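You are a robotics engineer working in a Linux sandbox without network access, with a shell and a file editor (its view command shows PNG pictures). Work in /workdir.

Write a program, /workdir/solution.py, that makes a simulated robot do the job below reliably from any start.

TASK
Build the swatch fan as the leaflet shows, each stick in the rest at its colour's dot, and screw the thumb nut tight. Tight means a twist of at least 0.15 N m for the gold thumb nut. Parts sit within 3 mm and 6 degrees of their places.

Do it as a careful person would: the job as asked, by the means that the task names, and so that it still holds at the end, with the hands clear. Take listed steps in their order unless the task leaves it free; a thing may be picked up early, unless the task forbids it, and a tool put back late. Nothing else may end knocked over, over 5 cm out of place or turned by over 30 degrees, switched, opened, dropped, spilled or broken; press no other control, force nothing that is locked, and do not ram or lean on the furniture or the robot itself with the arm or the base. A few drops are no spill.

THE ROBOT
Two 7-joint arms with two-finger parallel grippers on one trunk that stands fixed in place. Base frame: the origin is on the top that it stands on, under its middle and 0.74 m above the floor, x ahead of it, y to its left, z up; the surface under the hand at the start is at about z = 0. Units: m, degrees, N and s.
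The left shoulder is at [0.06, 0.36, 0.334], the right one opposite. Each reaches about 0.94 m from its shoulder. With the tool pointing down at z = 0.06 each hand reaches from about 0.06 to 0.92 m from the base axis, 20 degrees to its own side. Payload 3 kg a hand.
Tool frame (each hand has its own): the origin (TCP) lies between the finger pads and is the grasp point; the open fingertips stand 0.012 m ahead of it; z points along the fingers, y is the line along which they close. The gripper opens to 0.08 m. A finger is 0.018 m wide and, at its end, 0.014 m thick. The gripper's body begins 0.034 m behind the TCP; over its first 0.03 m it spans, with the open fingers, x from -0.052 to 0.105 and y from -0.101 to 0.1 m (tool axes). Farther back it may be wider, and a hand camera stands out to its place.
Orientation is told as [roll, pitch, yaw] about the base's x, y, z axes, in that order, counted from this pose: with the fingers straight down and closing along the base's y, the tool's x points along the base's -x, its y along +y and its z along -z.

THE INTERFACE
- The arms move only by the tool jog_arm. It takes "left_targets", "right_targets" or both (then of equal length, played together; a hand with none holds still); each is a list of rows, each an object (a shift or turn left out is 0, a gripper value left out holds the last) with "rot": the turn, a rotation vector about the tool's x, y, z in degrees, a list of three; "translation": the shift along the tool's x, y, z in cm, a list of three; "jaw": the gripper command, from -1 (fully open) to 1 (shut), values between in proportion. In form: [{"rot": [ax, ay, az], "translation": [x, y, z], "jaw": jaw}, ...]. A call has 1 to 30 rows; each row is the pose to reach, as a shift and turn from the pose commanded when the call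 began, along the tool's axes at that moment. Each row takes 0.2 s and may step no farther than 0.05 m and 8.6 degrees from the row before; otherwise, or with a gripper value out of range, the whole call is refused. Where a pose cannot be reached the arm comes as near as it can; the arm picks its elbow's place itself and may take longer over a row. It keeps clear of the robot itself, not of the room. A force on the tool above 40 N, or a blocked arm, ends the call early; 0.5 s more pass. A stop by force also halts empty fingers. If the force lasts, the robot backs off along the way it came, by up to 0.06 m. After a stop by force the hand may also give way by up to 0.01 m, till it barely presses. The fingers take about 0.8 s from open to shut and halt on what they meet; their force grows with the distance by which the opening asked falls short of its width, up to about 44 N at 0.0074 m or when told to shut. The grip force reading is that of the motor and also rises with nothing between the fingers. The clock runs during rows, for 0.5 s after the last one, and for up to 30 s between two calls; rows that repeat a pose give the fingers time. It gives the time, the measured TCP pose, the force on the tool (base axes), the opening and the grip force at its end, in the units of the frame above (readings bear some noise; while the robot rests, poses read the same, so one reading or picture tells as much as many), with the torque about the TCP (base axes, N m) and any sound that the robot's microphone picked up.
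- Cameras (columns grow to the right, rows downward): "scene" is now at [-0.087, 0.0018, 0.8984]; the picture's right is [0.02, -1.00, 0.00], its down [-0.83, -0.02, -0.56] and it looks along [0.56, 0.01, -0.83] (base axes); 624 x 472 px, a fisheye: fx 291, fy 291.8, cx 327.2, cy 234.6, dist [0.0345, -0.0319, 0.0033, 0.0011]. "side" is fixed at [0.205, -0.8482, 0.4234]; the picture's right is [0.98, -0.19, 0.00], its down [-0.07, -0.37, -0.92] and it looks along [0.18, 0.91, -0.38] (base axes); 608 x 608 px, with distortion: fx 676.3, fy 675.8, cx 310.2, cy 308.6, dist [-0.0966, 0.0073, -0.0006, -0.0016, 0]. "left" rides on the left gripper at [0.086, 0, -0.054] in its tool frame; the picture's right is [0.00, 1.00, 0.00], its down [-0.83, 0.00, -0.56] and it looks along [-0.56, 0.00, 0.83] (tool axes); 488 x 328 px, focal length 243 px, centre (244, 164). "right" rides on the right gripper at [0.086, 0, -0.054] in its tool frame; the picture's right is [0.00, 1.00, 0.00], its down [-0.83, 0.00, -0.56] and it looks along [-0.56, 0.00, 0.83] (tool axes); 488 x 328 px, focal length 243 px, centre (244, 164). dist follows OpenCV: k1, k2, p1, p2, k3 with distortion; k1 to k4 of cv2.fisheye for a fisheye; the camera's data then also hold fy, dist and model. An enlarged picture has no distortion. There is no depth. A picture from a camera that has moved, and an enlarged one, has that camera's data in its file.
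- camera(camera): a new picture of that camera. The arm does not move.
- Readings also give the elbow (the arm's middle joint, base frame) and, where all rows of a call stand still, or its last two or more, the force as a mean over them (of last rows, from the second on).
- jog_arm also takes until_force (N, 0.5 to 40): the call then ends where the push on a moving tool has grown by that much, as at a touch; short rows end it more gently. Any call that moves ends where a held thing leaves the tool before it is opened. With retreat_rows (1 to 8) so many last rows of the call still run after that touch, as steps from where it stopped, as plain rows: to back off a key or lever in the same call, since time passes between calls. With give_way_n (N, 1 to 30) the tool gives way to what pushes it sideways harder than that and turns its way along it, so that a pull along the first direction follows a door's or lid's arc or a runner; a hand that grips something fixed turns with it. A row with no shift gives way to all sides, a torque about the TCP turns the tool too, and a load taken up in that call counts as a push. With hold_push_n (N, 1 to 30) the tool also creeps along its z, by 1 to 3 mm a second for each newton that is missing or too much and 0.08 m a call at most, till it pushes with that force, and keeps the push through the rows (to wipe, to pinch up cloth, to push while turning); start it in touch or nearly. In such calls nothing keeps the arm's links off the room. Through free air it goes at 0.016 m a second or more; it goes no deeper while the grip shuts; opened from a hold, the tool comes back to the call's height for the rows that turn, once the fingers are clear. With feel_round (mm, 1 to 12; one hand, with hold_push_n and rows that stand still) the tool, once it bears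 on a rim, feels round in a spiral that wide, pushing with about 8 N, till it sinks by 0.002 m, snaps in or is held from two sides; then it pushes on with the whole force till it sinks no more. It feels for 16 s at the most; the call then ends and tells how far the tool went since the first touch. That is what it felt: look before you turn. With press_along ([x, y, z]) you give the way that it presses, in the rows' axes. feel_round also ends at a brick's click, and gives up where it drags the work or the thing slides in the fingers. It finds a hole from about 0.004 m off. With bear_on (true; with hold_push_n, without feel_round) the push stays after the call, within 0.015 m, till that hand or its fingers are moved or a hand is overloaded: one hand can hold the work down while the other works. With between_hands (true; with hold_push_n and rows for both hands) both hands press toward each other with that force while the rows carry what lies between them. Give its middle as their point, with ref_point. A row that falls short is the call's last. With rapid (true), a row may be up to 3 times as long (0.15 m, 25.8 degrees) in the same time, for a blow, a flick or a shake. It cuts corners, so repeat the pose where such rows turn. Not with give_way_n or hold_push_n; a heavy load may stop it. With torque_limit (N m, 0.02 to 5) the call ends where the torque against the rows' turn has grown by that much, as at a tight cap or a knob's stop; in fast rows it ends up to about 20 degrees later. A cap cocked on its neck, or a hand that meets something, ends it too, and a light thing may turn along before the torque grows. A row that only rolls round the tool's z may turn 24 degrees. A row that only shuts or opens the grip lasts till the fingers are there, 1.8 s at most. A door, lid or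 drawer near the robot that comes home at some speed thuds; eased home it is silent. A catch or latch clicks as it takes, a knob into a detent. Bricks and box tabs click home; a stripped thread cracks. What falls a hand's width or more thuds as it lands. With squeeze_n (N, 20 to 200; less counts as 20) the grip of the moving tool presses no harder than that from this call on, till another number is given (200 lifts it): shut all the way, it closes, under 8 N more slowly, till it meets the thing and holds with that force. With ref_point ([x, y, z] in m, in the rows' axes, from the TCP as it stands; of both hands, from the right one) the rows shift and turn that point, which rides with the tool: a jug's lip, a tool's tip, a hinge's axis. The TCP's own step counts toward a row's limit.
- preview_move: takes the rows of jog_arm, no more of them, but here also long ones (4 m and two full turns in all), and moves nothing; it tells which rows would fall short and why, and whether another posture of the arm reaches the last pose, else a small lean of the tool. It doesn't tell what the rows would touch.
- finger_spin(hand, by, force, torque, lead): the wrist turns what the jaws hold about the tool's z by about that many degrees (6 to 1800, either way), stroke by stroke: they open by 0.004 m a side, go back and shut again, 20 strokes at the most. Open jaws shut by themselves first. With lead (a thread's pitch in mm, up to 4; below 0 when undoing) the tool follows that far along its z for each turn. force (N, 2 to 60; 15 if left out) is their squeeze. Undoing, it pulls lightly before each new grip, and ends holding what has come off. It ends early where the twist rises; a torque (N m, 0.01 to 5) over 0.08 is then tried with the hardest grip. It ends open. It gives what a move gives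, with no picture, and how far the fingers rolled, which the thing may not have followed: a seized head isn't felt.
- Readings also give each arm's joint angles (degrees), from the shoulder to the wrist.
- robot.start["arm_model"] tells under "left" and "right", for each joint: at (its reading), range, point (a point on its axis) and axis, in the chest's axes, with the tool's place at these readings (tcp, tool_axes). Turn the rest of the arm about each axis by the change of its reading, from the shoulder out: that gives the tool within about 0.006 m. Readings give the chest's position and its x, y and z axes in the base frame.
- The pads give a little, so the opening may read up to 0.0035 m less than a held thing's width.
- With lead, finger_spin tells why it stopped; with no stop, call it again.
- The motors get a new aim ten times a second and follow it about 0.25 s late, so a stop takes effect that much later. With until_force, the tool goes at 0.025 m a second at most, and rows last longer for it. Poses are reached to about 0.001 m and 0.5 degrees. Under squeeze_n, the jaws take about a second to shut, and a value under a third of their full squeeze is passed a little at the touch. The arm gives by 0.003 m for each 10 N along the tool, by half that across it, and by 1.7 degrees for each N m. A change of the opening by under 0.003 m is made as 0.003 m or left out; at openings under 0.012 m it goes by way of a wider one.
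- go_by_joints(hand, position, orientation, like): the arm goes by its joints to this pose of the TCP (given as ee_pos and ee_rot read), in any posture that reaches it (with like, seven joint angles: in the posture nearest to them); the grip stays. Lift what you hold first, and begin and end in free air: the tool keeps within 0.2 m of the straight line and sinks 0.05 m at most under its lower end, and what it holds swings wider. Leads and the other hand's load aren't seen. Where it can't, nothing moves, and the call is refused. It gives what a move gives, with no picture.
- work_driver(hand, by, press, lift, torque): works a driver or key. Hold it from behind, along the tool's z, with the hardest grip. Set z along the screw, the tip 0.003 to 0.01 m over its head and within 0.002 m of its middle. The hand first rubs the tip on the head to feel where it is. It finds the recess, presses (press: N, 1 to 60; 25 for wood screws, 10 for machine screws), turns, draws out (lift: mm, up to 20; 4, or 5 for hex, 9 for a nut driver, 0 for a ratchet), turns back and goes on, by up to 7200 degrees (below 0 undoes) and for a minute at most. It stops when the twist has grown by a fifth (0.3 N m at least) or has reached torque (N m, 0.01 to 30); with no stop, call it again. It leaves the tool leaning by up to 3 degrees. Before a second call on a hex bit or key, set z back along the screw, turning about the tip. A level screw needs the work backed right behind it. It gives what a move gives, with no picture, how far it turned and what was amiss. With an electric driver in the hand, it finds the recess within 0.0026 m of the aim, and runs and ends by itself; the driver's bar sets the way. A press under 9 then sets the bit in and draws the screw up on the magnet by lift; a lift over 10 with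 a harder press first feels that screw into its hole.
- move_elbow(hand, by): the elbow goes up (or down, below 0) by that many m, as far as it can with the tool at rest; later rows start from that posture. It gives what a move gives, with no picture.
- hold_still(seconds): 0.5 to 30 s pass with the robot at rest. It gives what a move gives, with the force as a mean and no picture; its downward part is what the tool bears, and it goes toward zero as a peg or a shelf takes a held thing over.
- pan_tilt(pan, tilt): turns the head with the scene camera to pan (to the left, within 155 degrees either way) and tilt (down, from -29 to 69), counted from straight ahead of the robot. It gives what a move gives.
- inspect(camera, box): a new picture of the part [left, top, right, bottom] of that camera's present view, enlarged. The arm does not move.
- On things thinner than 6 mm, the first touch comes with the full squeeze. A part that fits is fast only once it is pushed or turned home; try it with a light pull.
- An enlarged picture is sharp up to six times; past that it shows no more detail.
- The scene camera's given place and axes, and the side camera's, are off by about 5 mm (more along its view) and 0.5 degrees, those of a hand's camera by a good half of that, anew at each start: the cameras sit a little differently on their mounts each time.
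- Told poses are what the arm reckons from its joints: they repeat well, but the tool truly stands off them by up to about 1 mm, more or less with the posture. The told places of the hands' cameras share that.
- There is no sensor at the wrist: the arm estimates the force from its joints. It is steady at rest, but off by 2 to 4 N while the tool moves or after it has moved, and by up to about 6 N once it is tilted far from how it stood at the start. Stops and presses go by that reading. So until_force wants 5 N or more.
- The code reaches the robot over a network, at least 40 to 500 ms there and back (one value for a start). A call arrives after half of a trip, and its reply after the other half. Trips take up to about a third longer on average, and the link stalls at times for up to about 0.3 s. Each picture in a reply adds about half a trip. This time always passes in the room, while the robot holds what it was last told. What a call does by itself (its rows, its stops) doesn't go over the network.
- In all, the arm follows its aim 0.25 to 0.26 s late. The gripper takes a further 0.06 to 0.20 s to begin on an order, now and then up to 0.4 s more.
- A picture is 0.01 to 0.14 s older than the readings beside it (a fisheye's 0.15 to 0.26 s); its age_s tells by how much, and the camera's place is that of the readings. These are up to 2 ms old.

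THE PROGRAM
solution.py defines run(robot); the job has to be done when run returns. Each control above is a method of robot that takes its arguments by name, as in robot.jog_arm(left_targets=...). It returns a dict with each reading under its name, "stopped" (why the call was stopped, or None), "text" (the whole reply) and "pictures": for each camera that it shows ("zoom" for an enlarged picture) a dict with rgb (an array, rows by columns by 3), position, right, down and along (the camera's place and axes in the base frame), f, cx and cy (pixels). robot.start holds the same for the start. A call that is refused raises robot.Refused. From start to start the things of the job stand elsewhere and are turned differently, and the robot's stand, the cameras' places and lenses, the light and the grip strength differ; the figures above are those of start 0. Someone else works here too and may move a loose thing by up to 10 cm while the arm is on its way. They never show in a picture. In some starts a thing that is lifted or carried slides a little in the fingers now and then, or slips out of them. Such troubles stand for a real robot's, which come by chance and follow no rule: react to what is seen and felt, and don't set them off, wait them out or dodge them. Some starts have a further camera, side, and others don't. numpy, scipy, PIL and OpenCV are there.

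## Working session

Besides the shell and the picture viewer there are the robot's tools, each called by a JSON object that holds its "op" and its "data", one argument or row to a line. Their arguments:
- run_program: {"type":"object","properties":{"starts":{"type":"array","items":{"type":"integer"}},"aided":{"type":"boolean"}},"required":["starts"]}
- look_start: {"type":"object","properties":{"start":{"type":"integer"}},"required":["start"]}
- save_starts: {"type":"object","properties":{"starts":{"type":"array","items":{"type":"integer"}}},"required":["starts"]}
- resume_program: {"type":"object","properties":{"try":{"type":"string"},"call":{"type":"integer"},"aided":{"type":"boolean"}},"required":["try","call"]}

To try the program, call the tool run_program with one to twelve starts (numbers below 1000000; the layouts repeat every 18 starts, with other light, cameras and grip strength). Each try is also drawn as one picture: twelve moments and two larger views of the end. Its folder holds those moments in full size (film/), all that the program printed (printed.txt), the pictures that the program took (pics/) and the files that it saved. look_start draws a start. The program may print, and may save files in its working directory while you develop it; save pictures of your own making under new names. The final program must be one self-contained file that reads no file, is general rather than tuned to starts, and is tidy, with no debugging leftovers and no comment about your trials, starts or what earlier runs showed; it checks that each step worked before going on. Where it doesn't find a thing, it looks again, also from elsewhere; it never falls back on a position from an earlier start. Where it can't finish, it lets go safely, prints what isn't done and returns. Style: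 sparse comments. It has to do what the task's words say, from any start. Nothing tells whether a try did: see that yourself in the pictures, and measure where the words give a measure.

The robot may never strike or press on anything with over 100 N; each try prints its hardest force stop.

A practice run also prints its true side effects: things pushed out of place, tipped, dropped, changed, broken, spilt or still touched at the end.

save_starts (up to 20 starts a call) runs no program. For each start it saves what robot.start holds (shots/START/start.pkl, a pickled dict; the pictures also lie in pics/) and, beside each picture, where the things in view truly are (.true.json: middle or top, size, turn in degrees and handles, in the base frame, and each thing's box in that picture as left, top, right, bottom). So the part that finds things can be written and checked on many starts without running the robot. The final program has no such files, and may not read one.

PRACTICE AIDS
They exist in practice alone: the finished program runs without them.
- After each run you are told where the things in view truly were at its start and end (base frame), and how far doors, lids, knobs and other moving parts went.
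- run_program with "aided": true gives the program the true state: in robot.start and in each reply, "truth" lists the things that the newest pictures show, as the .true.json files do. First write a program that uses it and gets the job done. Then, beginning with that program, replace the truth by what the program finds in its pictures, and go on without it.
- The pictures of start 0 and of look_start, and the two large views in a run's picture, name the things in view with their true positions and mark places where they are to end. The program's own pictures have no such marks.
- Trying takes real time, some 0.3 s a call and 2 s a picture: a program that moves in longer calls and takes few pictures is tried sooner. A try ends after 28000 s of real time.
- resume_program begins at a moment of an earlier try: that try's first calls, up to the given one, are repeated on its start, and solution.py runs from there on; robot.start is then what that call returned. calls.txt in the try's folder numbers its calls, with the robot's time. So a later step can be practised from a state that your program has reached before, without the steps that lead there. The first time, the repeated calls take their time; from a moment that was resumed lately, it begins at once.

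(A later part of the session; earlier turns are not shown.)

```bash
cd /workdir && cat p1_see.py
```

```text
"""Builds the swatch fan: seven sticks over the post into their rests, then the thumb nut.

Lengths are in mm and angles in degrees. Poses are 4x4 matrices in the base frame.
"""
from collections import Counter
from contextlib import suppress
from itertools import product

import cv2
import numpy as np
from scipy.ndimage import gaussian_filter1d, map_coordinates
from scipy.optimize import least_squares
from scipy.spatial.transform import Rotation

# The leaflet's order, from the lowest rest to the highest, with each colour's hue.
HUES = {'purple': 270, 'blue': 226, 'teal': 180, 'green': 120, 'yellow': 50, 'orange': 17, 'red': 357}
ORDER = list(HUES)

# Stand: origin on the table under the post, x toward the middle dot.
PLATE_TOP, COLLAR_TOP, POST_TOP = 14.0, 24.0, 57.0
RIM, BACK, DOT_RING, REST_STEP = 140.9, 35.6, 133.0, 25.0
# Stick: origin in the middle of the eye on the top face, x toward the nail.
THICK, WIDTH, NAIL = 3.0, 11.0, 16.0
# Nut: origin in the middle of the top face.
NUT_HIGH, NUT_WIDE = 14.0, 25.0


class Trouble(Exception):
    """A step did not work."""


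def pose(x=0.0, y=0.0, z=0.0, yaw=0.0, pitch=0.0, roll=0.0):
    out = np.eye(4)
    out[:3, :3] = Rotation.from_euler('xyz', [roll, pitch, yaw], degrees=True).as_matrix()
    out[:3, 3] = x, y, z
    return out


def parts_of(T):
    """The arguments of pose() that give T."""
    return np.r_[T[:3, 3], Rotation.from_matrix(T[:3, :3]).as_euler('xyz', degrees=True)[::-1]]


def inv(T):
    return np.linalg.inv(T)


def carry(T, points):
    return np.asarray(points, float) @ T[:3, :3].T + T[:3, 3]


def at_height(T, z):
    out = T.copy()
    out[2, 3] = z
    return out


def apart(A, B):
    """Distance and angle between two poses."""
    D = inv(A) @ B
    return np.linalg.norm(D[:3, 3]), np.degrees(Rotation.from_matrix(D[:3, :3]).magnitude())


def wrap(angle):
    return (angle + 180) % 360 - 180


def rest_angle(index):
    return REST_STEP * (3 - index)


def seat(index):
    """The pose of a stick in its rest, relative to the stand."""
    return pose(z=COLLAR_TOP + THICK * (index + 1), yaw=rest_angle(index))


def face(T, toward=None):
    """What takes a stick's pose to that of its upper face, or of the face that looks toward a point, and back."""
    shown = T[2, 2] if toward is None else carry(inv(T), toward)[2]
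    return np.eye(4) if shown > 0 else OVER


OVER = pose(z=-THICK, roll=180)


# ---------------------------------------------------------------- pictures

RED, WHITE, CHROMA = range(3)


class View:
    """A pinhole picture and the pose of its camera."""

    def __init__(self, picture, correction=np.eye(4), free_below=None):
        axes = np.array([picture['right'], picture['down'], picture['along']]).T
        self.told = np.eye(4)
        self.told[:3, :3] = Rotation.from_matrix(axes).as_matrix()
        self.told[:3, 3] = 1000 * np.asarray(picture['position'])
        self.camera = self.told @ correction
        self.f = picture['f']
        self.middle = np.array([picture['cx'], picture['cy']]) - 0.5
        self.rgb = np.asarray(picture['rgb'], np.float32)
        low, high = self.rgb.min(2), self.rgb.max(2)
        self.planes = np.array([self.rgb[..., 0], low, high - low])
        self.size = np.array(self.rgb.shape[1::-1])
        self.last_row = self.size[1] if free_below is None else self.middle[1] + self.f * free_below

    def project(self, points, camera=None):
        local = carry(inv(self.camera if camera is None else camera), points)
        return self.middle + self.f * local[..., :2] / np.maximum(local[..., 2:], 1.0)

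    def shows(self, pixels, margin=2):
        return ((pixels > margin) & (pixels < self.size - 1 - margin)).all(-1)

    def colours(self, points):
        pixels = self.project(points)
        return np.stack([map_coordinates(self.rgb[..., c], pixels[:, ::-1].T, order=1) for c in range(3)], 1)

    def plan(self, low, high, z, step):
        """The plane at height z as seen from above: its points, their colours, and which are in view."""
        x, y = np.meshgrid(np.arange(low[0], high[0], step), np.arange(low[1], high[1], step), indexing='ij')
        points = np.dstack([x, y, np.full_like(x, z)])
        pixels = self.project(points).astype(np.float32)
        blur = step * self.f / (self.camera[2, 3] - z) / 3
        rgb = cv2.GaussianBlur(self.rgb, (0, 0), max(blur, 0.3))
        rgb = cv2.remap(rgb, pixels[..., 0], pixels[..., 1], cv2.INTER_LINEAR, borderMode=cv2.BORDER_REPLICATE)
        return points, rgb, self.shows(pixels) & (pixels[..., 1] < self.last_row)


# ---------------------------------------------------------------- edge models

def edges(points, normals, z, plane, sign, wall=0.0):
    """Rows of x, y, z, outward normal, picture plane, sign of its change (0: any), height of the wall below."""
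    points = np.asarray(points, float)
    normals = np.broadcast_to(np.asarray(normals, float), points.shape)
    one = np.ones(len(points))
    return np.c_[points, z * one, normals, plane * one, sign * one, wall * one]


def arc(radius, angles, *rest, middle=(0, 0), inward=False):
    out = np.c_[np.cos(np.radians(angles)), np.sin(np.radians(angles))]
    return edges(np.add(middle, radius * out), -out if inward else out, *rest)


def line(start, end, count, normal, *rest):
    return edges(np.linspace(start, end, count), normal, *rest)


DOTS = np.array([carry(pose(yaw=rest_angle(i)), [DOT_RING, 0, PLATE_TOP]) for i in range(7)])

OUTLINE = np.vstack(
    [arc(RIM, np.arange(-88, 89, 2), PLATE_TOP, RED, 1, PLATE_TOP),
     line((-BACK, -132), (-BACK, 132), 45, (-1, 0), PLATE_TOP, RED, 1, PLATE_TOP)]
    + [line((-30, s * RIM), (0, s * RIM), 7, (0, s), PLATE_TOP, RED, 1, PLATE_TOP) for s in (1, -1)])

EYE = [arc(8.5, np.arange(48, 313, 11), 0, WHITE, -1, THICK),
       arc(3.5, np.arange(0, 360, 18), 0, WHITE, -1, THICK, inward=True)]

LABEL_SIDE = np.vstack(
    EYE + [line((40, -3), (40, 3), 7, (-1, 0), 0, WHITE, 1), line((80, -3), (80, 3), 5, (1, 0), 0, WHITE, 1)]
    + [line((a, s * 5.5), (b, s * 5.5), n, (0, s), 0, WHITE, -1, THICK)
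       for s in (1, -1) for a, b, n in ((10, 37, 12), (83, 92, 4))]
    + [line((43, s * 4.5), (77, s * 4.5), 8, (0, s), 0, WHITE, 1) for s in (1, -1)])

PLAIN_SIDE = np.vstack(
    EYE + [line((102, -4), (102, 4), 10, (1, 0), 0, WHITE, -1, THICK)]
    + [line((10, s * 5.5), (94, s * 5.5), 25, (0, s), 0, WHITE, -1, THICK) for s in (1, -1)])

NUT_HOLE = arc(3.3, np.arange(0, 360, 10), 0, RED, -1, inward=True)
NUT_RIMS = [arc(11.9, np.arange(0, 360, 7), -0.6, plane, 0, NUT_HIGH - 1) for plane in (CHROMA, WHITE)]


def stand_edges(covered):
    rings = [arc(5.0, np.arange(0, 360, 30), PLATE_TOP, CHROMA, -1, middle=dot[:2]) for dot in DOTS[covered:]]
    return np.vstack([OUTLINE] + rings)


class Trace:
    """The picture's edges near those of a model at a guessed pose."""

    def __init__(self, view, model, T, reach):
        points = model[:, :3].copy()
        normals = np.c_[model[:, 3:5], np.zeros(len(model))]
        sight = carry(inv(T), view.camera[:3, 3]) - points
        walled = (sight * normals).sum(1) / np.abs(sight[:, 2]) * model[:, 7]
        points[walled > 0, 2] -= model[walled > 0, 7]
        pixels = view.project(carry(T, points))
        along = view.project(carry(T, points + np.cross(normals, [0, 0, 0.1]))) - pixels
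        across = along[:, ::-1] * [1, -1] / (np.linalg.norm(along, axis=1, keepdims=True) + 1e-9)
        scale = 10 * ((view.project(carry(T, points + 0.1 * normals)) - pixels) * across).sum(1)
        across *= np.sign(scale)[:, None]
        span = np.clip(reach * np.abs(scale), 2, 40)
        steps = np.arange(-span.max() - 2, span.max() + 2, 0.5)
        samples = pixels[:, None] + across[:, None] * steps[:, None]
        planes = np.broadcast_to(model[:, 5:6], samples.shape[:2])
        profile = map_coordinates(view.planes, [planes, samples[..., 1], samples[..., 0]], order=1, mode='nearest')
        slope = 2 * gaussian_filter1d(profile, 1.8, axis=1, order=1)
        slope = np.where(model[:, 6:7], slope * model[:, 6:7], np.abs(slope))
        liking = slope * np.maximum(1 - 0.4 * (steps / span[:, None]) ** 2, 0) * (np.abs(steps) <= span[:, None])
        rows, best = np.arange(len(model)), liking.argmax(1).clip(1, len(steps) - 2)
        before, peak, after = (slope[rows, best + k] for k in (-1, 0, 1))
        shift = steps[best] + np.clip(0.25 * (before - after) / np.minimum(before - 2 * peak + after, -1e-6), -0.5, 0.5)
        self.view, self.points, self.across, self.scale = view, points, across, np.abs(scale)
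        self.found = pixels + across * shift[:, None]
        self.noise = max(0.4, 0.2 * reach * np.median(self.scale))
        self.in_view = view.shows(pixels)
        self.used = self.in_view & (peak > 2.0) & (np.abs(shift) < span)
        self.weight = np.where(walled > 0.25, 0.25, 1.0)

    def misses(self, T, camera=None):
        return ((self.view.project(carry(T, self.points), camera) - self.found) * self.across).sum(1)

    def residuals(self, T, camera=None):
        return (self.misses(T, camera) * self.weight)[self.used]

    def matched(self, T, slack):
        return self.used & (np.abs(self.misses(T)) < np.maximum(0.8, slack * self.scale) / self.weight ** 0.5)


def soften(residuals, scale):
    """Residuals whose squares grow only slowly beyond scale."""
    return np.sign(residuals) * scale * np.sqrt(np.log1p((residuals / scale) ** 2))


def fit(views, model, guess, spread, reaches):
    """Moves a model onto the pictures' edges. spread is the guess's doubt in the terms of pose()."""
    free = np.flatnonzero(spread)
    doubt = np.asarray(spread, float)[free]

    def moved(values):
        change = np.zeros(6)
        change[free] = values * doubt
        return guess @ pose(*change)

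    def residuals(values):
        T = moved(values)
        return np.concatenate([soften(t.residuals(T), t.noise) / t.noise for t in traces] + [values])

    values = np.zeros(len(free))
    for reach in reaches:
        traces = [Trace(view, model, moved(values), reach) for view in views]
        values = least_squares(residuals, values, method='lm', max_nfev=60).x
    return moved(values), traces[-1]


# ---------------------------------------------------------------- finding things

def peaks(scores, places, least, gap, count):
    """Indices of the best scores whose places lie apart."""
    chosen = []
    for i in np.argsort(-scores)[:2000]:
        if scores[i] < least or len(chosen) == count:
            break
        if all(np.linalg.norm(places[i] - places[j]) > gap for j in chosen):
            chosen.append(i)
    return chosen


def hsv(rgb):
    """Hue in degrees, saturation and value, along the first axis."""
    flat = cv2.cvtColor(np.asarray(rgb, np.float32).reshape(1, -1, 3), cv2.COLOR_RGB2HSV)
    return np.moveaxis(flat.reshape(np.shape(rgb)), -1, 0)


def colour_name(hue):
    return min(HUES, key=lambda name: abs(wrap(hue - HUES[name])))


def track_stand(view, guess, covered, spread=(8, 8, 1, 3, 0, 0), reaches=(8, 4, 2, 1.5)):
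    """The stand's pose near a guess, or None. Where sticks cover the dots, their labels count instead."""
    T, trace = fit([view], stand_edges(covered), guess, spread, reaches)
    good, seen = trace.matched(T, 1.2), trace.in_view & (trace.found[:, 1] < view.last_row)
    rim, back, dots = slice(0, 89), slice(89, len(OUTLINE)), slice(len(OUTLINE), None)
    marks = carry(T, [carry(seat(i), [60, 0, 0]) if i < covered else DOTS[i] for i in range(7)])
    hues, tints, _ = hsv(view.colours(marks))
    right = np.array([colour_name(hue) == name for hue, name in zip(hues, ORDER)])
    labels = (right & (tints > 0.35) & view.shows(view.project(marks)))[:covered]
    round_dots = good[dots].reshape(-1, 12).sum(1) >= 8
    agreeing = labels.sum() + (round_dots & right[covered:]).sum() - (round_dots & ~right[covered:]).sum()
    rim_holds = good[rim].sum() >= max(14, 0.45 * seen[rim].sum())
    back_holds = good[back].sum() >= max(10, 0.4 * seen[back].sum())
    return T if rim_holds and agreeing >= (1 if back_holds else 2) else None


def find_stand(view, covered, low, high, step=4.0):
    """The stand's pose, from its dark outline and its row of dots."""
    points, rgb, seen = view.plan(low, high, PLATE_TOP, step)
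    slope = np.array(np.gradient(cv2.GaussianBlur(np.log(rgb[..., 0] + 10), (0, 0), 0.8)))
    slope *= cv2.erode(seen.astype(np.uint8), np.ones((5, 5))) / np.maximum(np.hypot(*slope), 0.15)
    hue, tint, value = hsv(rgb)
    chroma = (tint * value).clip(0, 255).astype(np.uint8)
    spot = seen * (1 - (cv2.medianBlur(chroma, 7) + 8.0) / (chroma + 8.0)).clip(0)
    spots = [cv2.dilate(spot * (np.abs(wrap(hue - HUES[name])) < 20), np.ones((3, 3))) for name in ORDER]
    half = int(150 / step) + 1
    scores, yaws = np.zeros(seen.shape), np.zeros(seen.shape)
    for yaw in range(0, 360, 3):
        turn = pose(yaw=yaw)[:2, :2]
        cells = tuple(np.rint(OUTLINE[:, :2] @ turn.T / step + half).astype(int).T)
        shifts = np.rint(DOTS[:, :2] @ turn.T / step).astype(int)
        score = sum(0.06 * np.roll(image, -shift, (0, 1)) for image, shift in zip(spots, shifts))
        for axis in (0, 1):
            kernel = np.zeros((2 * half + 1, 2 * half + 1))
            np.add.at(kernel, cells, OUTLINE[:, 3:5] @ turn[axis] / len(OUTLINE))
            score = score + cv2.filter2D(slope[axis], -1, kernel, borderType=cv2.BORDER_CONSTANT)
        yaws[score > scores] = yaw
        scores = np.maximum(scores, score)
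    places = points.reshape(-1, 3)[:, :2]
    for i in peaks(scores.ravel(), places, 0.3, 20, 3):
        T = track_stand(view, pose(*places[i], 0, yaws.flat[i]), covered, (8, 8, 8, 4, 0.3, 0.3))
        if T is not None:
            return T
    return None


def stick_colour(view, T):
    """The name of a stick's colour, from its label or, face down, its nail, judged against its white shaft."""
    def colours(frame, along, across=(0,)):
        return view.colours(carry(frame, list(product(along, across, [0]))))

    if face(T) is OVER:
        paint, white = np.median(colours(T, (108, 113, 118), (-4, 0, 4)), 0), colours(T @ OVER, range(46, 76, 3))
        around = np.vstack([colours(T, (108, 113, 118), (-13, 13)), colours(T, [134], (-4, 0, 4))])
        if np.median(np.linalg.norm(np.log((around + 10) / (paint + 10)), axis=1)) < 0.3:
            return None
    else:
        paint, white = np.median(colours(T, range(46, 76, 3)), 0), colours(T, (26, 30, 34, 85, 88, 91))
    white = np.median(white, 0) + 1
    hue, tint, _ = hsv(paint / np.sqrt(white / white.max() / [1.0, 0.96, 0.9]))
    return colour_name(hue) if tint > 0.25 and white.min() > 0.55 * white.max() else None


def track_stick(view, guess, spread, reaches, hidden=(0, 0), least=0.6):
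    """A stick's pose near a guess, or None. hidden is a stretch of its length that isn't in view."""
    turn = face(guess, view.camera[:3, 3])
    model = PLAIN_SIDE if turn is OVER else LABEL_SIDE
    model = model[(model[:, 0] <= hidden[0]) | (model[:, 0] > hidden[1])]
    T, trace = fit([view], model, guess @ turn, spread, reaches)
    good = trace.matched(T, 0.5)
    ends, eye = np.abs(model[:, 4]) < 0.5, trace.in_view & (model[:, 0] < 9)
    if good.sum() < least * max(trace.in_view.sum(), 0.7 * len(model)) or good[ends].sum() < 4:
        return None
    return None if turn is OVER and good[eye].sum() < 0.6 * eye.sum() else T @ turn


def find_sticks(view, low, high, z, step=1.5):
    """Rough poses of the sticks in view by colour, from the pattern of white and coloured parts on either face."""
    points, rgb, seen = view.plan(low, high, z, step)
    white = rgb.min(2)
    around = cv2.medianBlur(white.clip(0, 255).astype(np.uint8), 25)
    cells = np.argwhere(seen & (white > 1.2 * around + 8) & (white > 0.55 * rgb.max(2)))
    cells = cells[(cells.sum(1) % 2 == 0)]
    level = np.log(white + 12)
    tint = 1 - white / (rgb.max(2) + 1)
    groups = {'shaft': [(x, 0) for x in (11, 17, 23, 29, 35)] + [(0, 6), (0, -6)], 'gap': [(85, 0), (91, 0)],
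              'label': [(x, y) for x in (45, 60, 75) for y in (2, -2)], 'nail': [(106, 3), (106, -3), (115, 0)],
              'left': [(x, 10) for x in (15, 33, 88)], 'right': [(x, -10) for x in (15, 33, 88)],
              'ring': [(-6, 0), (0, 6), (0, -6)], 'eye': [(0, 0), (-12, 0)]}
    scores, yaws = np.zeros((2, len(cells))), np.zeros((2, len(cells)))
    for yaw in range(0, 360, 3):
        turn = pose(yaw=yaw)[:2, :2]

        def mean(image, name):
            offsets = np.rint((np.array(groups[name]) - [35, 0]) @ turn.T / step).astype(int)
            index = (cells[:, None] + offsets).clip(0, np.array(seen.shape) - 1)
            return image[index[..., 0], index[..., 1]].mean(1)

        shaft, gap, label, nail, left, right, ring, eye = (mean(level, name) for name in groups)
        sides, bare = np.maximum(left, right), mean(tint, 'shaft')
        score = np.array([
            np.min([shaft - label, gap - label, gap - nail, 1.5 * ((shaft + gap) / 2 - sides),
                    2.5 * (mean(tint, 'label') - bare)], 0),
            np.min([label - nail, gap - nail, 1.5 * (np.min([shaft, label, gap], 0) - sides), 1.5 * (ring - eye),
                    2.5 * (mean(tint, 'nail') - bare)], 0)])
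        yaws[score > scores] = yaw
        scores = np.maximum(scores, score)
    places = points[cells[:, 0], cells[:, 1]]
    found = {}
    for side, turn in enumerate((np.eye(4), OVER)):
        for i in peaks(scores[side], places, 0.3, 12, 14):
            guess = pose(*places[i], yaws[side, i]) @ pose(-35) @ turn
            T = track_stick(view, guess, (5, 3, 12, 3, 5, 8), (6, 3, 2, 1), least=0.5)
            colour = None if T is None else stick_colour(view, T)
            if colour:
                found.setdefault(colour, T)
    return found


def track_nut(views, guess, spread, reaches):
    for model in NUT_RIMS:
        T = fit(views, np.vstack([NUT_HOLE, model]), guess, spread, reaches)[0]
        T, hole = fit(views, NUT_HOLE, T, spread, (1, 0.6))
        rim = Trace(views[-1], model, T, 1.5)
        share = rim.matched(T, 0.9).sum() / max(rim.in_view.sum(), len(model) / 2)
        if share > (0.35 if hole.matched(T, 0.3).mean() > 0.65 else 0.8):
            return T
    return None


def find_nut(view, low, high, z, step=1.0):
    """The nut's rough pose, from its dark hole and its round face, which is gold or glares."""
    points, rgb, seen = view.plan(low, high, z, step)
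    hue, tint, value = hsv(rgb)
    cells = np.argwhere(seen & (value < 0.85 * cv2.medianBlur(value.clip(0, 255).astype(np.uint8), 15)))
    if not len(cells):
        return None

    def ring(image, radius):
        angles = np.arange(12) * np.pi / 6
        offsets = np.rint(radius / step * np.c_[np.cos(angles), np.sin(angles)]).astype(int)
        index = (cells[:, None] + offsets).clip(0, np.array(seen.shape) - 1)
        return image[index[..., 0], index[..., 1]]

    gold, level = tint * (np.abs(hue - 45) < 17), np.log(rgb + 10)
    shine = np.maximum(gold, 0.4 * (value > 225))
    face = np.minimum(np.sort(np.c_[ring(shine, 6), ring(shine, 9)], 1)[:, 3], np.sort(ring(gold, 10), 1)[:, 8])
    hole = ring(level[..., 0], 5.5).min(1) - ring(level[..., 0], 1.5).mean(1)
    rim = np.sort(np.linalg.norm(ring(level, 9) - ring(level, 15), axis=2), 1)[:, 5]
    scores = np.min([2 * (face - 0.15), 1.5 * hole, rim], 0)
    places = points[cells[:, 0], cells[:, 1]]
    best = peaks(scores, places, 0.25, 10, 1)
    return pose(*places[best[0]]) if best else None


def find_post_tip(view, guess, step=0.1):
    """The middle of the post's flat, chamfered tip near a guess, and how clearly it stands out."""
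    points, rgb, _ = view.plan(guess[:2] - 6, guess[:2] + 6, guess[2], step)
    down, across = np.gradient(cv2.GaussianBlur(np.log(rgb + 20), (0, 0), 1.2), axis=(0, 1))
    score = 0
    for angle in np.radians(np.arange(0, 360, 7.5)):
        c, s = np.cos(angle), np.sin(angle)
        radial = np.linalg.norm(c * down + s * across, axis=2)
        radial = radial / (radial + 0.02)
        for radius, weight in ((2.0, 1.0), (1.4, -0.5), (0.9, -0.5)):
            score = score + weight / 48 * np.roll(radial, (-round(radius * c / step), -round(radius * s / step)), (0, 1))
    score[np.linalg.norm(points - guess, axis=2) > 2.5] = -1
    best = np.unravel_index(score.argmax(), score.shape)
    return points[best], score[best]
```

```bash
cd /workdir && cat p2_arm.py && sed -n 1,250p p3_job.py
```

```text
# ---------------------------------------------------------------- arms

# A hand's pose is that of an upright frame at the TCP whose x points away from its camera.
DOWN = np.diag([-1.0, 1.0, -1.0])
FINGER = 12.0
HOVER, HIGH = 115.0, 310.0
BODY = np.array([[-105, 0, 70], [0, 100, 60], [0, -100, 60], [52, 0, 60]])


def crowding(T):
    """Grows where the body of a hand at this pose comes near a shoulder, the head's pole or the leaflet."""
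    x, y, z = carry(T, BODY).T
    excess = np.r_[125 - np.hypot(x - 60, np.abs(y) - 360), 75 - np.hypot(x, y), (x - 0.45 * z - 405) / 5]
    return np.sum((excess.clip(0) / 2) ** 2)


def slab(T, start, end, half, z=0.0):
    """Points on a rectangle along the x axis of a pose."""
    x, y = np.meshgrid(np.linspace(start, end, int(end - start) // 3 + 2), np.linspace(-half, half, int(half) + 1))
    return carry(T, np.c_[x.ravel(), y.ravel(), np.full(x.size, z)])


def headroom(T, opening, points):
    """How much farther a hand at this pose could go along its fingers before it meets one of the points."""
    x, y, z = carry(inv(T), points).T
    fingers = (np.abs(x) < 10.5) & (np.abs(y) < opening / 2 + 15)
    body = (x > -108) & (x < 55) & (np.abs(y) < 104)
    return min(-FINGER - z[fingers].max(initial=-99), 28 - z[body].max(initial=-99))


class Chain:
    """An arm's joints, for choosing its posture."""

    def __init__(self, start, name, side):
        model, chest = start['arm_model'][name], np.array(start['chest position'])
        self.side = side
        self.at, self.axes = np.array(model['at']), np.array(model['axis'])
        self.low, self.high = np.array(model['range']).T
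        self.points = 1000 * (np.array(model['point']) + chest)
        self.tcp, self.tool = 1000 * (np.array(model['tcp']) + chest), np.array(model['tool_axes']).T @ DOWN

    def forward(self, joints):
        """The hand's pose and the place of each joint."""
        axes, shift, places, T = np.eye(3), np.zeros(3), [], np.eye(4)
        for point, axis, angle in zip(self.points, self.axes, np.radians(joints - self.at)):
            places.append(axes @ point + shift)
            axes = axes @ cv2.Rodrigues(axis * angle)[0]
            shift = places[-1] - axes @ point
        T[:3, :3], T[:3, 3] = axes @ self.tool, axes @ self.tcp + shift
        return T, places

    def strain(self, joints, places):
        """Grows with a twisted arm, and near joint limits, the head's pole, the other shoulder and the side."""
        room = np.minimum(joints - self.low, self.high - joints)
        forearm = np.linspace(places[3], places[4], 4)
        pole = np.hypot(forearm[:, 0] + 0.12 * forearm[:, 2], forearm[:, 1])
        shoulder = np.linalg.norm(places[4][:2] - self.points[0, :2] * [1, -1])
        excess = np.r_[([25, 20, 25, 13, 25, 15, 26] - room) / [5, 5, 5, 4, 5, 4, 6], (48 - joints[3]) / 5,
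                       (170 - pole) / 20, (190 - shoulder) / 5, (abs(places[3][1]) - 420) / 20]
        return np.r_[joints[[2, 4]] / [30, 50], excess.clip(0)]

    def solve(self, T, seed):
        """The strain and the joint angles of an easy posture near seed."""
        def misses(joints):
            hand, places = self.forward(joints)
            turn = cv2.Rodrigues(hand[:3, :3] @ T[:3, :3].T)[0].ravel()
            return np.r_[(hand[:3, 3] - T[:3, 3]) / 2, 200 * turn, self.strain(joints, places)]

        best = least_squares(misses, np.clip(seed, self.low + 2, self.high - 2), bounds=(self.low, self.high),
                             max_nfev=60, ftol=1e-4)
        return 2 * best.cost, best.x

    def easiest(self, T):
        x, y = T[:2, 3] - self.points[0, :2]
        bearing = np.degrees(np.arctan2(y, x))
        wrist = wrap(self.side * (parts_of(T)[3] - bearing) + 45) - 45
        return self.solve(T, [-self.side * bearing, 10, 0, 135, 0, 40, wrist])


class Arm:
    def __init__(self, robot, name):
        self.robot, self.name = robot, name
        self.side = 1 if name == 'left' else -1
        self.chain = Chain(robot.start, name, self.side)
        self.offset = np.zeros(3)
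        self.read(robot.start)
        self.aim, self.shut = self.pose, False
        self.lens = View(robot.camera(camera=name)['pictures'][name])
        self.mount = inv(self.pose) @ self.lens.told
        self.correction, self.calibrated = np.eye(4), False
        self.rest = pose(570, 360 * self.side, HIGH + 20)
        self.gate = pose(340, 0, HIGH)

    def read(self, reply):
        place = 1000 * np.array(reply[self.name + '_ee_pos']) - self.offset
        self.pose = pose(*place, *reply[self.name + '_ee_rot'][::-1])
        self.joints = np.array(reply[self.name + '_joint angles'])
        self.opening = 1000 * reply[self.name + '_opening']
        self.twist = reply[self.name + '_ft_torque'][2]
        self.stopped = reply['stopped']

    def learn_offset(self, views):
        """Tells the steady offset of the pose readings from the camera's place on the turning hand."""
        terms = np.vstack([np.c_[np.eye(2), view.hand[:2, :2]] for view in views])
        gaps = np.concatenate([(view.reading - view.hand)[:2, 3] for view in views])
        x, y, ahead, aside = np.linalg.lstsq(terms, gaps, rcond=None)[0]
        self.offset += x, y, 0
        self.mount = pose(-ahead, -aside) @ self.mount

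    def effort(self, T):
        """How hard it is to work at a pose and to hover over it."""
        strain, joints = self.chain.easiest(T)
        high = at_height(T, HOVER)
        return max(strain, self.chain.solve(high, joints)[0]) + crowding(T)

    def arrived(self, reply, goal):
        self.read(reply)
        there = not self.stopped and max(apart(self.pose, goal)) < 4
        self.aim = goal if there else self.pose
        return there

    def jog(self, goal, shift, turn, count, settle, grip, **options):
        rows = [dict(rot=(DOWN @ turn * part).tolist(), translation=(DOWN @ shift * part / 10).tolist(), **grip)
                for part in np.minimum(np.arange(1, count + settle + 1) / count, 1)]
        return self.arrived(self.robot.jog_arm(**{self.name + '_targets': rows}, **options), goal)

    def move(self, goal, step=20.0, settle=1, **options):
        """Goes straight to a pose, in rows of about step mm. Tells whether it got there."""
        change = inv(self.aim) @ goal
        shift, turn = change[:3, 3], Rotation.from_matrix(change[:3, :3]).as_rotvec(degrees=True)
        count = np.ceil(max(np.linalg.norm(shift) / step, np.linalg.norm(turn) / min(8, step / 2)))
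        return self.jog(goal, shift, turn, int(np.clip(count, 1, 30 - settle)), settle, {}, **options)

    def go(self, goal, step=20.0, settle=1, **options):
        if not self.move(goal, step, settle, **options):
            raise Trouble(f'the {self.name} hand did not get to its goal')

    def roll(self, yaw, sink=0.0, step=8.0, settle=1, **options):
        """Turns the hand about its fingers, also by more than half a turn."""
        count = max(int(np.ceil(abs(yaw) / step)), 1)
        return self.jog(self.aim @ pose(z=-sink, yaw=yaw), [0, 0, -sink], [0, 0, yaw], count, settle, {}, **options)

    def grip(self, opening, **options):
        self.jog(self.aim, np.zeros(3), np.zeros(3), 1, 3, {'jaw': 1 - opening / 40}, **options)
        self.shut = opening == 0

    def rise(self, z, step=20.0):
        if self.aim[2, 3] < z - 1:
            self.move(at_height(self.aim, z), step)

    def swing(self, T, joints):
        """Goes to a pose by the joints. Tells whether the robot found a way."""
        try:
            reply = self.robot.go_by_joints(hand=self.name, position=((T[:3, 3] + self.offset) / 1000).tolist(),
                                            orientation=parts_of(T)[:2:-1].tolist(), like=joints.tolist())
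        except self.robot.Refused:
            return False
        return self.arrived(reply, T)

    def travel(self, goal, posture=None):
        """Goes through free air to a pose and posture, in stages that neither sink nor swing out ahead."""
        first, lowest, farthest = self.joints, min(self.pose[2, 3], goal[2, 3]), max(self.pose[0, 3], goal[0, 3])
        last = (self.chain.easiest(goal) if posture is None else self.chain.solve(goal, posture))[1]
        count = int(np.max(np.abs(last - first) / [30, 30, 40, 30, 40, 40, 120])) + 1
        for part in np.arange(1, count + 1) / count:
            joints = first + (last - first) * part
            stage = self.chain.forward(joints)[0] if part < 1 else goal.copy()
            stage[[0, 2], 3] = min(stage[0, 3], farthest), max(stage[2, 3], lowest)
            there = self.swing(stage, joints)
            # Jogged toward a tight fold, the arm would swing its elbow out.
            if not there and not self.stopped and joints[3] < max(150, self.joints[3] - 5):
                there = self.move(stage, 15)
            if self.stopped or part == 1 and not there:
                raise Trouble(f'the {self.name} arm did not get to its goal')

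    @property
    def parked(self):
        return apart(self.pose, self.rest)[0] < 20

    def park(self):
        if not self.parked:
            self.rise(HOVER)
            self.travel(self.gate)
            self.travel(self.rest)

    def look(self, at=None, zoom=3.0):
        """A view from the hand's camera, whole or enlarged about a point."""
        if at is None:
            picture = self.robot.camera(camera=self.name)['pictures'][self.name]
        else:
            half = self.lens.size / zoom / 2
            middle = self.lens.project(at, self.pose @ self.mount @ self.correction).clip(half, self.lens.size - half)
            box = [int(round(edge)) for edge in (*middle - half, *middle + half)]
            picture = self.robot.inspect(camera=self.name, box=box)['pictures']['zoom']
        view = View(picture, self.correction, free_below=0.26)
        view.hand, view.reading = view.told @ inv(self.mount), self.pose
        return view


# ---------------------------------------------------------------- the job

TABLE = (60, -600), (430, 600)
STICK_TOP, NUT_TOP, SLOT = 20.0, 22.0, 42.0
NUT_DOWN = COLLAR_TOP + 7 * THICK + NUT_HIGH
NUT_START = NUT_DOWN + 6
NUT_HOLD, NUT_GAP = pose(0, 0, 1), 34
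OUTLOOK, NEAREST = 170.0, 335.0
OVERVIEWS = (0, 215, -20), (-70, 175, -25), (0, 175, -60), (70, 175, -25)
SPOTS = 20, 30, 40, 50, 60, 70, 78, 86, 112
LEANS = 0, 12, 22, 30
EASY = 8  # the most effort that is asked of an arm
SIDEWAYS = np.array([25, 10, 0, 155, 110, 85, -78])  # joint angles of a level hand that points at the other one
PITCH = 1.0
TIGHT = 0.18  # N m, the 0.15 asked for and a margin for the reading


def seek_sticks(view):
    return {**find_sticks(view, *TABLE, THICK), **find_sticks(view, *TABLE, STICK_TOP)}


def seek_nut(view):
    found = (find_nut(view, *TABLE, z) for z in (NUT_TOP, 45))
    return next((T for T in found if T is not None), None)


def stick_hold(lean, spot=70, depth=8):
    """The hand's pose relative to a stick's upper face, with the fingertips at a depth under it."""
    return pose(spot, 0, FINGER * np.cos(np.radians(lean)) + 9 * np.sin(np.radians(lean)) - depth, 0, lean)


def levelled(T):
    """The pose of a part's upper face, without its roll and any slight slope."""
    top = T @ face(T)
    x, y, z, yaw, pitch, _ = parts_of(top)
    return pose(x, y, z, yaw, pitch) if abs(pitch) > 4 else pose(x, y, carry(top, [60, 0, 0])[2], yaw)


def settled(view, stick, points):
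    """A stick's pose with the height and slope that it gets from what lies under it, if the picture agrees."""
    top = stick @ face(stick)
    x, y, _, yaw, pitch, _ = parts_of(top)
    along, across, height = carry(inv(pose(x, y, 0, yaw) @ pose(60)), points).T
    under = (np.abs(along) < 66) & (np.abs(across) < 4) & (carry(inv(top), points)[:, 2] < 6)
    level, slope = min((np.max(height[under] + along[under] * np.tan(np.radians(slope)), initial=0) + THICK, slope)
                       for slope in np.arange(-25, 25, 0.25))
    if not -9 < carry(top, [60, 0, 0])[2] - level < 4 or abs(slope - pitch) > (2.5 if slope else 5):
        return stick
    guess = pose(x, y, level + 60 * np.tan(np.radians(slope)), yaw, slope) @ face(stick)
    T = track_stick(view, guess, (4, 3, 0, 2, 0, 2), (4, 2, 1))
    return stick if T is None else T


def stick_width(spot):
    return WIDTH if spot < 96 else NAIL


def free_depth(stick, lean, spot, points):
    """How far the fingertips can go under a stick's upper face, and what that leaves beyond the least that holds."""
    depth = min(headroom(levelled(stick) @ stick_hold(lean, spot, 0), stick_width(spot) + 5, points), 7)
    return depth, depth - 2 - abs(lean) / 10 - (3 if spot > 96 and face(stick) is OVER else 0)


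def in_seat(stand, stick, index):
    marks = np.array([[0, 0, 0], [88, 0, 0]])
    return (np.abs(carry(inv(stand @ seat(index)) @ stick, marks) - marks) < [[2, 2, 10], [2, 4, 3.5]]).all()


def camera_correction(views, stands, covered):
    """How a hand's camera truly sits, from views of the stand at different turns of the hand."""
    model = stand_edges(covered)
    traces = [Trace(view, model, T, 1.5) for view, T in zip(views, stands)]
    weight = np.where(model[:, 5] == CHROMA, 1.0, 0.3)
    doubt = np.array([5, 5, 5, 0.35, 0.35, 0.35])

    def unpack(values):
        return pose(*values[:6] * doubt), pose(values[6], values[7], 0, values[8])

    def misses(values):
        correction, stand = unpack(values)
        return np.concatenate([t.residuals(stand, t.view.told @ correction) * weight[t.used] for t in traces])

    values = np.r_[np.zeros(6), parts_of(stands[-1])[[0, 1, 3]]]
    values = least_squares(lambda v: np.r_[misses(v), v[:6]], values).x
    values = least_squares(lambda v: np.r_[soften(misses(v), 0.5), v[:6]], values).x
    return *unpack(values), np.percentile(np.abs(misses(values)), 80)


class Job:
    def __init__(self, robot):
        self.robot = robot
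        self.arms = [Arm(robot, 'left'), Arm(robot, 'right')]
        self.places, self.homes = {}, {}
        self.seated, self.tight = 0, False
        self.holder = self.load = self.held = self.hold = None
        self.tried, self.handled, self.strayed = Counter(), set(), set()

    # ------------------------------------------------------------ looking

    def notice(self, view):
        """Notes the rough places of the things in a view that aren't known yet."""
        found = dict(seek_sticks(view), nut=seek_nut(view), stand=find_stand(view, self.seated, *TABLE))
        for name, T in found.items():
            if T is not None:
                x, y, _, yaw = parts_of(T)[:4]
                self.places.setdefault(name, pose(x, y, {'stand': 0, 'nut': NUT_TOP}.get(name, STICK_TOP), yaw) @ face(T))
                if name != 'stand':
                    self.homes.setdefault(name, levelled(self.places[name]))

    def locate(self, name):
        """The place of a thing. If unknown, it is sought with the head's camera and then with the hands'."""
        if name not in self.places:
            for arm in self.arms:
                arm.park()
            self.robot.pan_tilt(pan=0, tilt=66)
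            for box in ([257, 180, 397, 320], [150, 180, 290, 320], [364, 180, 504, 320], [150, 130, 504, 340]):
                self.notice(View(self.robot.inspect(camera='scene', box=box)['pictures']['zoom']))
        for yaw, y in product((0, 180), (0, 250, -250)):
            if name in self.places:
                break
            outlook = pose(300, y, 200, yaw)
            arm = min(self.arms, key=lambda arm: arm.effort(outlook))
            self.bring(arm, outlook)
            self.notice(arm.look())
        if name not in self.places:
            raise Trouble(f'the {name} was not found')
        return self.places[name]

    def note(self, name, T):
        if T is None:
            self.places.pop(name, None)
            self.strayed |= self.handled & {name}
            raise Trouble(f'the {name} is not where it was')
        self.places[name] = T
        return T

    def see_stand(self, view):
        T = track_stand(view, self.places['stand'], self.seated, (8, 8, 5, 3, 0, 0))
        T = self.note('stand', find_stand(view, self.seated, *TABLE) if T is None else T)
        self.places['stand'] = pose(*parts_of(T)[:2], 0, parts_of(T)[3])
        return T

    def see_post(self, arm):
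        guess = carry(self.places['stand'], [0, 0, POST_TOP])
        tip, clarity = find_post_tip(arm.look(guess), guess)
        if clarity < 0.3:
            raise Trouble('the post is not where it was')
        self.places['stand'][:2, 3] = tip[:2]

    def see_stick(self, view, colour):
        T = track_stick(view, self.places[colour], (5, 4, 3, 3, 3, 3), (8, 4, 2, 1))
        if T is None or stick_colour(view, T) != colour:
            T = seek_sticks(view).get(colour)
        return self.note(colour, T)

    def see_held_stick(self, view):
        """Measures how the stick lies in the fingers."""
        T = track_stick(view, view.hand @ self.held, (3, 1, 2, 2, 4, 0), (4, 2, 1), (56, 79))
        if T is None:
            T = track_stick(view, view.hand @ self.held, (8, 1, 10, 3, 10, 0), (12, 8, 4, 2, 1), (56, 79))
        if T is None:
            raise Trouble('the stick is not seen in the fingers')
        self.held = inv(view.hand) @ T
        x, _, z, yaw, lean, _ = parts_of(inv(self.held))
        if not (66 < x < 74.5 and z < 14 and abs(yaw) < 5 and -5 < lean < 33):
            raise Trouble('the stick has slid in the fingers')
        return T

    def see_nut(self, *views):
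        T = track_nut(views, self.places['nut'], (6, 6, 9, 0, 0, 0), (4, 2))
        if T is None and 'nut' in self.strayed:
            T = track_nut(views, self.places['nut'], (8, 8, 12, 0, 15, 15), (6, 4, 2))
        return self.note('nut', None if T is None else pose(*T[:3, 3]))

    def overview(self, arm, yaw, height, ahead):
        middle = carry(self.locate('stand'), [50, 0, 0])
        outlook = pose(*middle[:2], height, yaw - 20 * arm.side) @ pose(ahead)
        reach = outlook[:2, 3] - arm.chain.points[0, :2]
        self.bring(arm, pose(*reach * max(NEAREST / np.linalg.norm(reach) - 1, 0)) @ outlook)
        return arm.look()

    def calibrate(self, arm):
        if arm.calibrated:
            return
        views, stands = [], []
        for outlook in OVERVIEWS:
            views.append(self.overview(arm, *outlook))
            stands.append(self.see_stand(views[-1]))
        correction, stand, miss = camera_correction(views, stands, self.seated)
        if miss > 0.8:
            raise Trouble(f'the views of the {arm.name} camera disagree')
        arm.learn_offset(views)
        arm.correction, arm.calibrated, self.places['stand'] = correction, True, stand

    # ------------------------------------------------------------ handling

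    def bring(self, arm, goal, posture=None):
        """Takes a hand to a pose over the table, with the other hand out of the way."""
        if arm.chain.easiest(goal)[1][3] > arm.chain.high[3] - 0.5:
            raise Trouble(f'the goal is too near the {arm.name} shoulder')
        for other in self.arms:
            if other is not arm:
                other.park()
        if arm.parked:
            arm.travel(arm.gate)
        arm.rise(HOVER)
        arm.travel(goal, posture)

    def approach(self, arm, goal, look, height=HOVER):
        """Hovers over goal() and looks, till the goal stays where it is."""
        for _ in range(4):
            planned = goal()
            self.bring(arm, at_height(planned, height), arm.chain.easiest(planned)[1])
            look()
            if max(apart(at_height(planned, 0), at_height(goal(), 0))) < 15:
                return
        raise Trouble('the goal did not stay in place')

    def centre(self, goal, see):
        """Comes down on goal() till the held part is over the post, aiming off by what it missed before."""
        arm = self.holder
        for _ in range(5):
            arm.go(pose(z=8) @ goal(), 4)
            arm.go(goal(), 1.5, 2)
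            miss = (see() - self.places['stand'])[:2, 3]
            if np.linalg.norm(miss) < 0.45:
                break
            arm.aim = pose(*0.7 * miss) @ arm.aim
        return np.linalg.norm(miss) < 0.9

    def slot(self, name):
        """A part's slot on its board, in line with a stick there, at best one that was seen from close by."""
        home = self.homes[name]
        near = min((other for other in ORDER if other in self.homes),
                   key=lambda other: (apart(self.homes[other], home)[0] > 4 * SLOT, other not in self.handled))
        return self.homes[near] @ pose(y=SLOT * round((inv(self.homes[near]) @ home)[1, 3] / SLOT))

    def clutter(self, name):
        """Points on the tops of all that is known to lie around a part."""
        stand, place = self.locate('stand'), self.locate(name)
        plate = slab(np.eye(4), -BACK, RIM, RIM, PLATE_TOP)
        tops = [slab(pose(*place[:2, 3]), -240, 240, 240), slab(stand, -9, 9, 9, COLLAR_TOP),
                slab(stand, -3, 3, 3, POST_TOP), carry(stand, plate[np.hypot(plate[:, 0].clip(0), plate[:, 1]) < RIM])]
        tops += [slab(stand @ seat(index) @ pose(y=y), 84, 92, 1.5, 3) for index in range(7) for y in (-8.5, 8.5)]
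        for other in self.homes:
            tops.append(slab(self.slot(other), -25, 145, 27, -12))
            tops += [slab(self.slot(other), x - 3, x + 3, 20, -THICK) for x in (22, 88) if other != 'nut']
        tops += [slab(stand @ seat(index), -8, 128, 7) for index in range(self.seated)]
```

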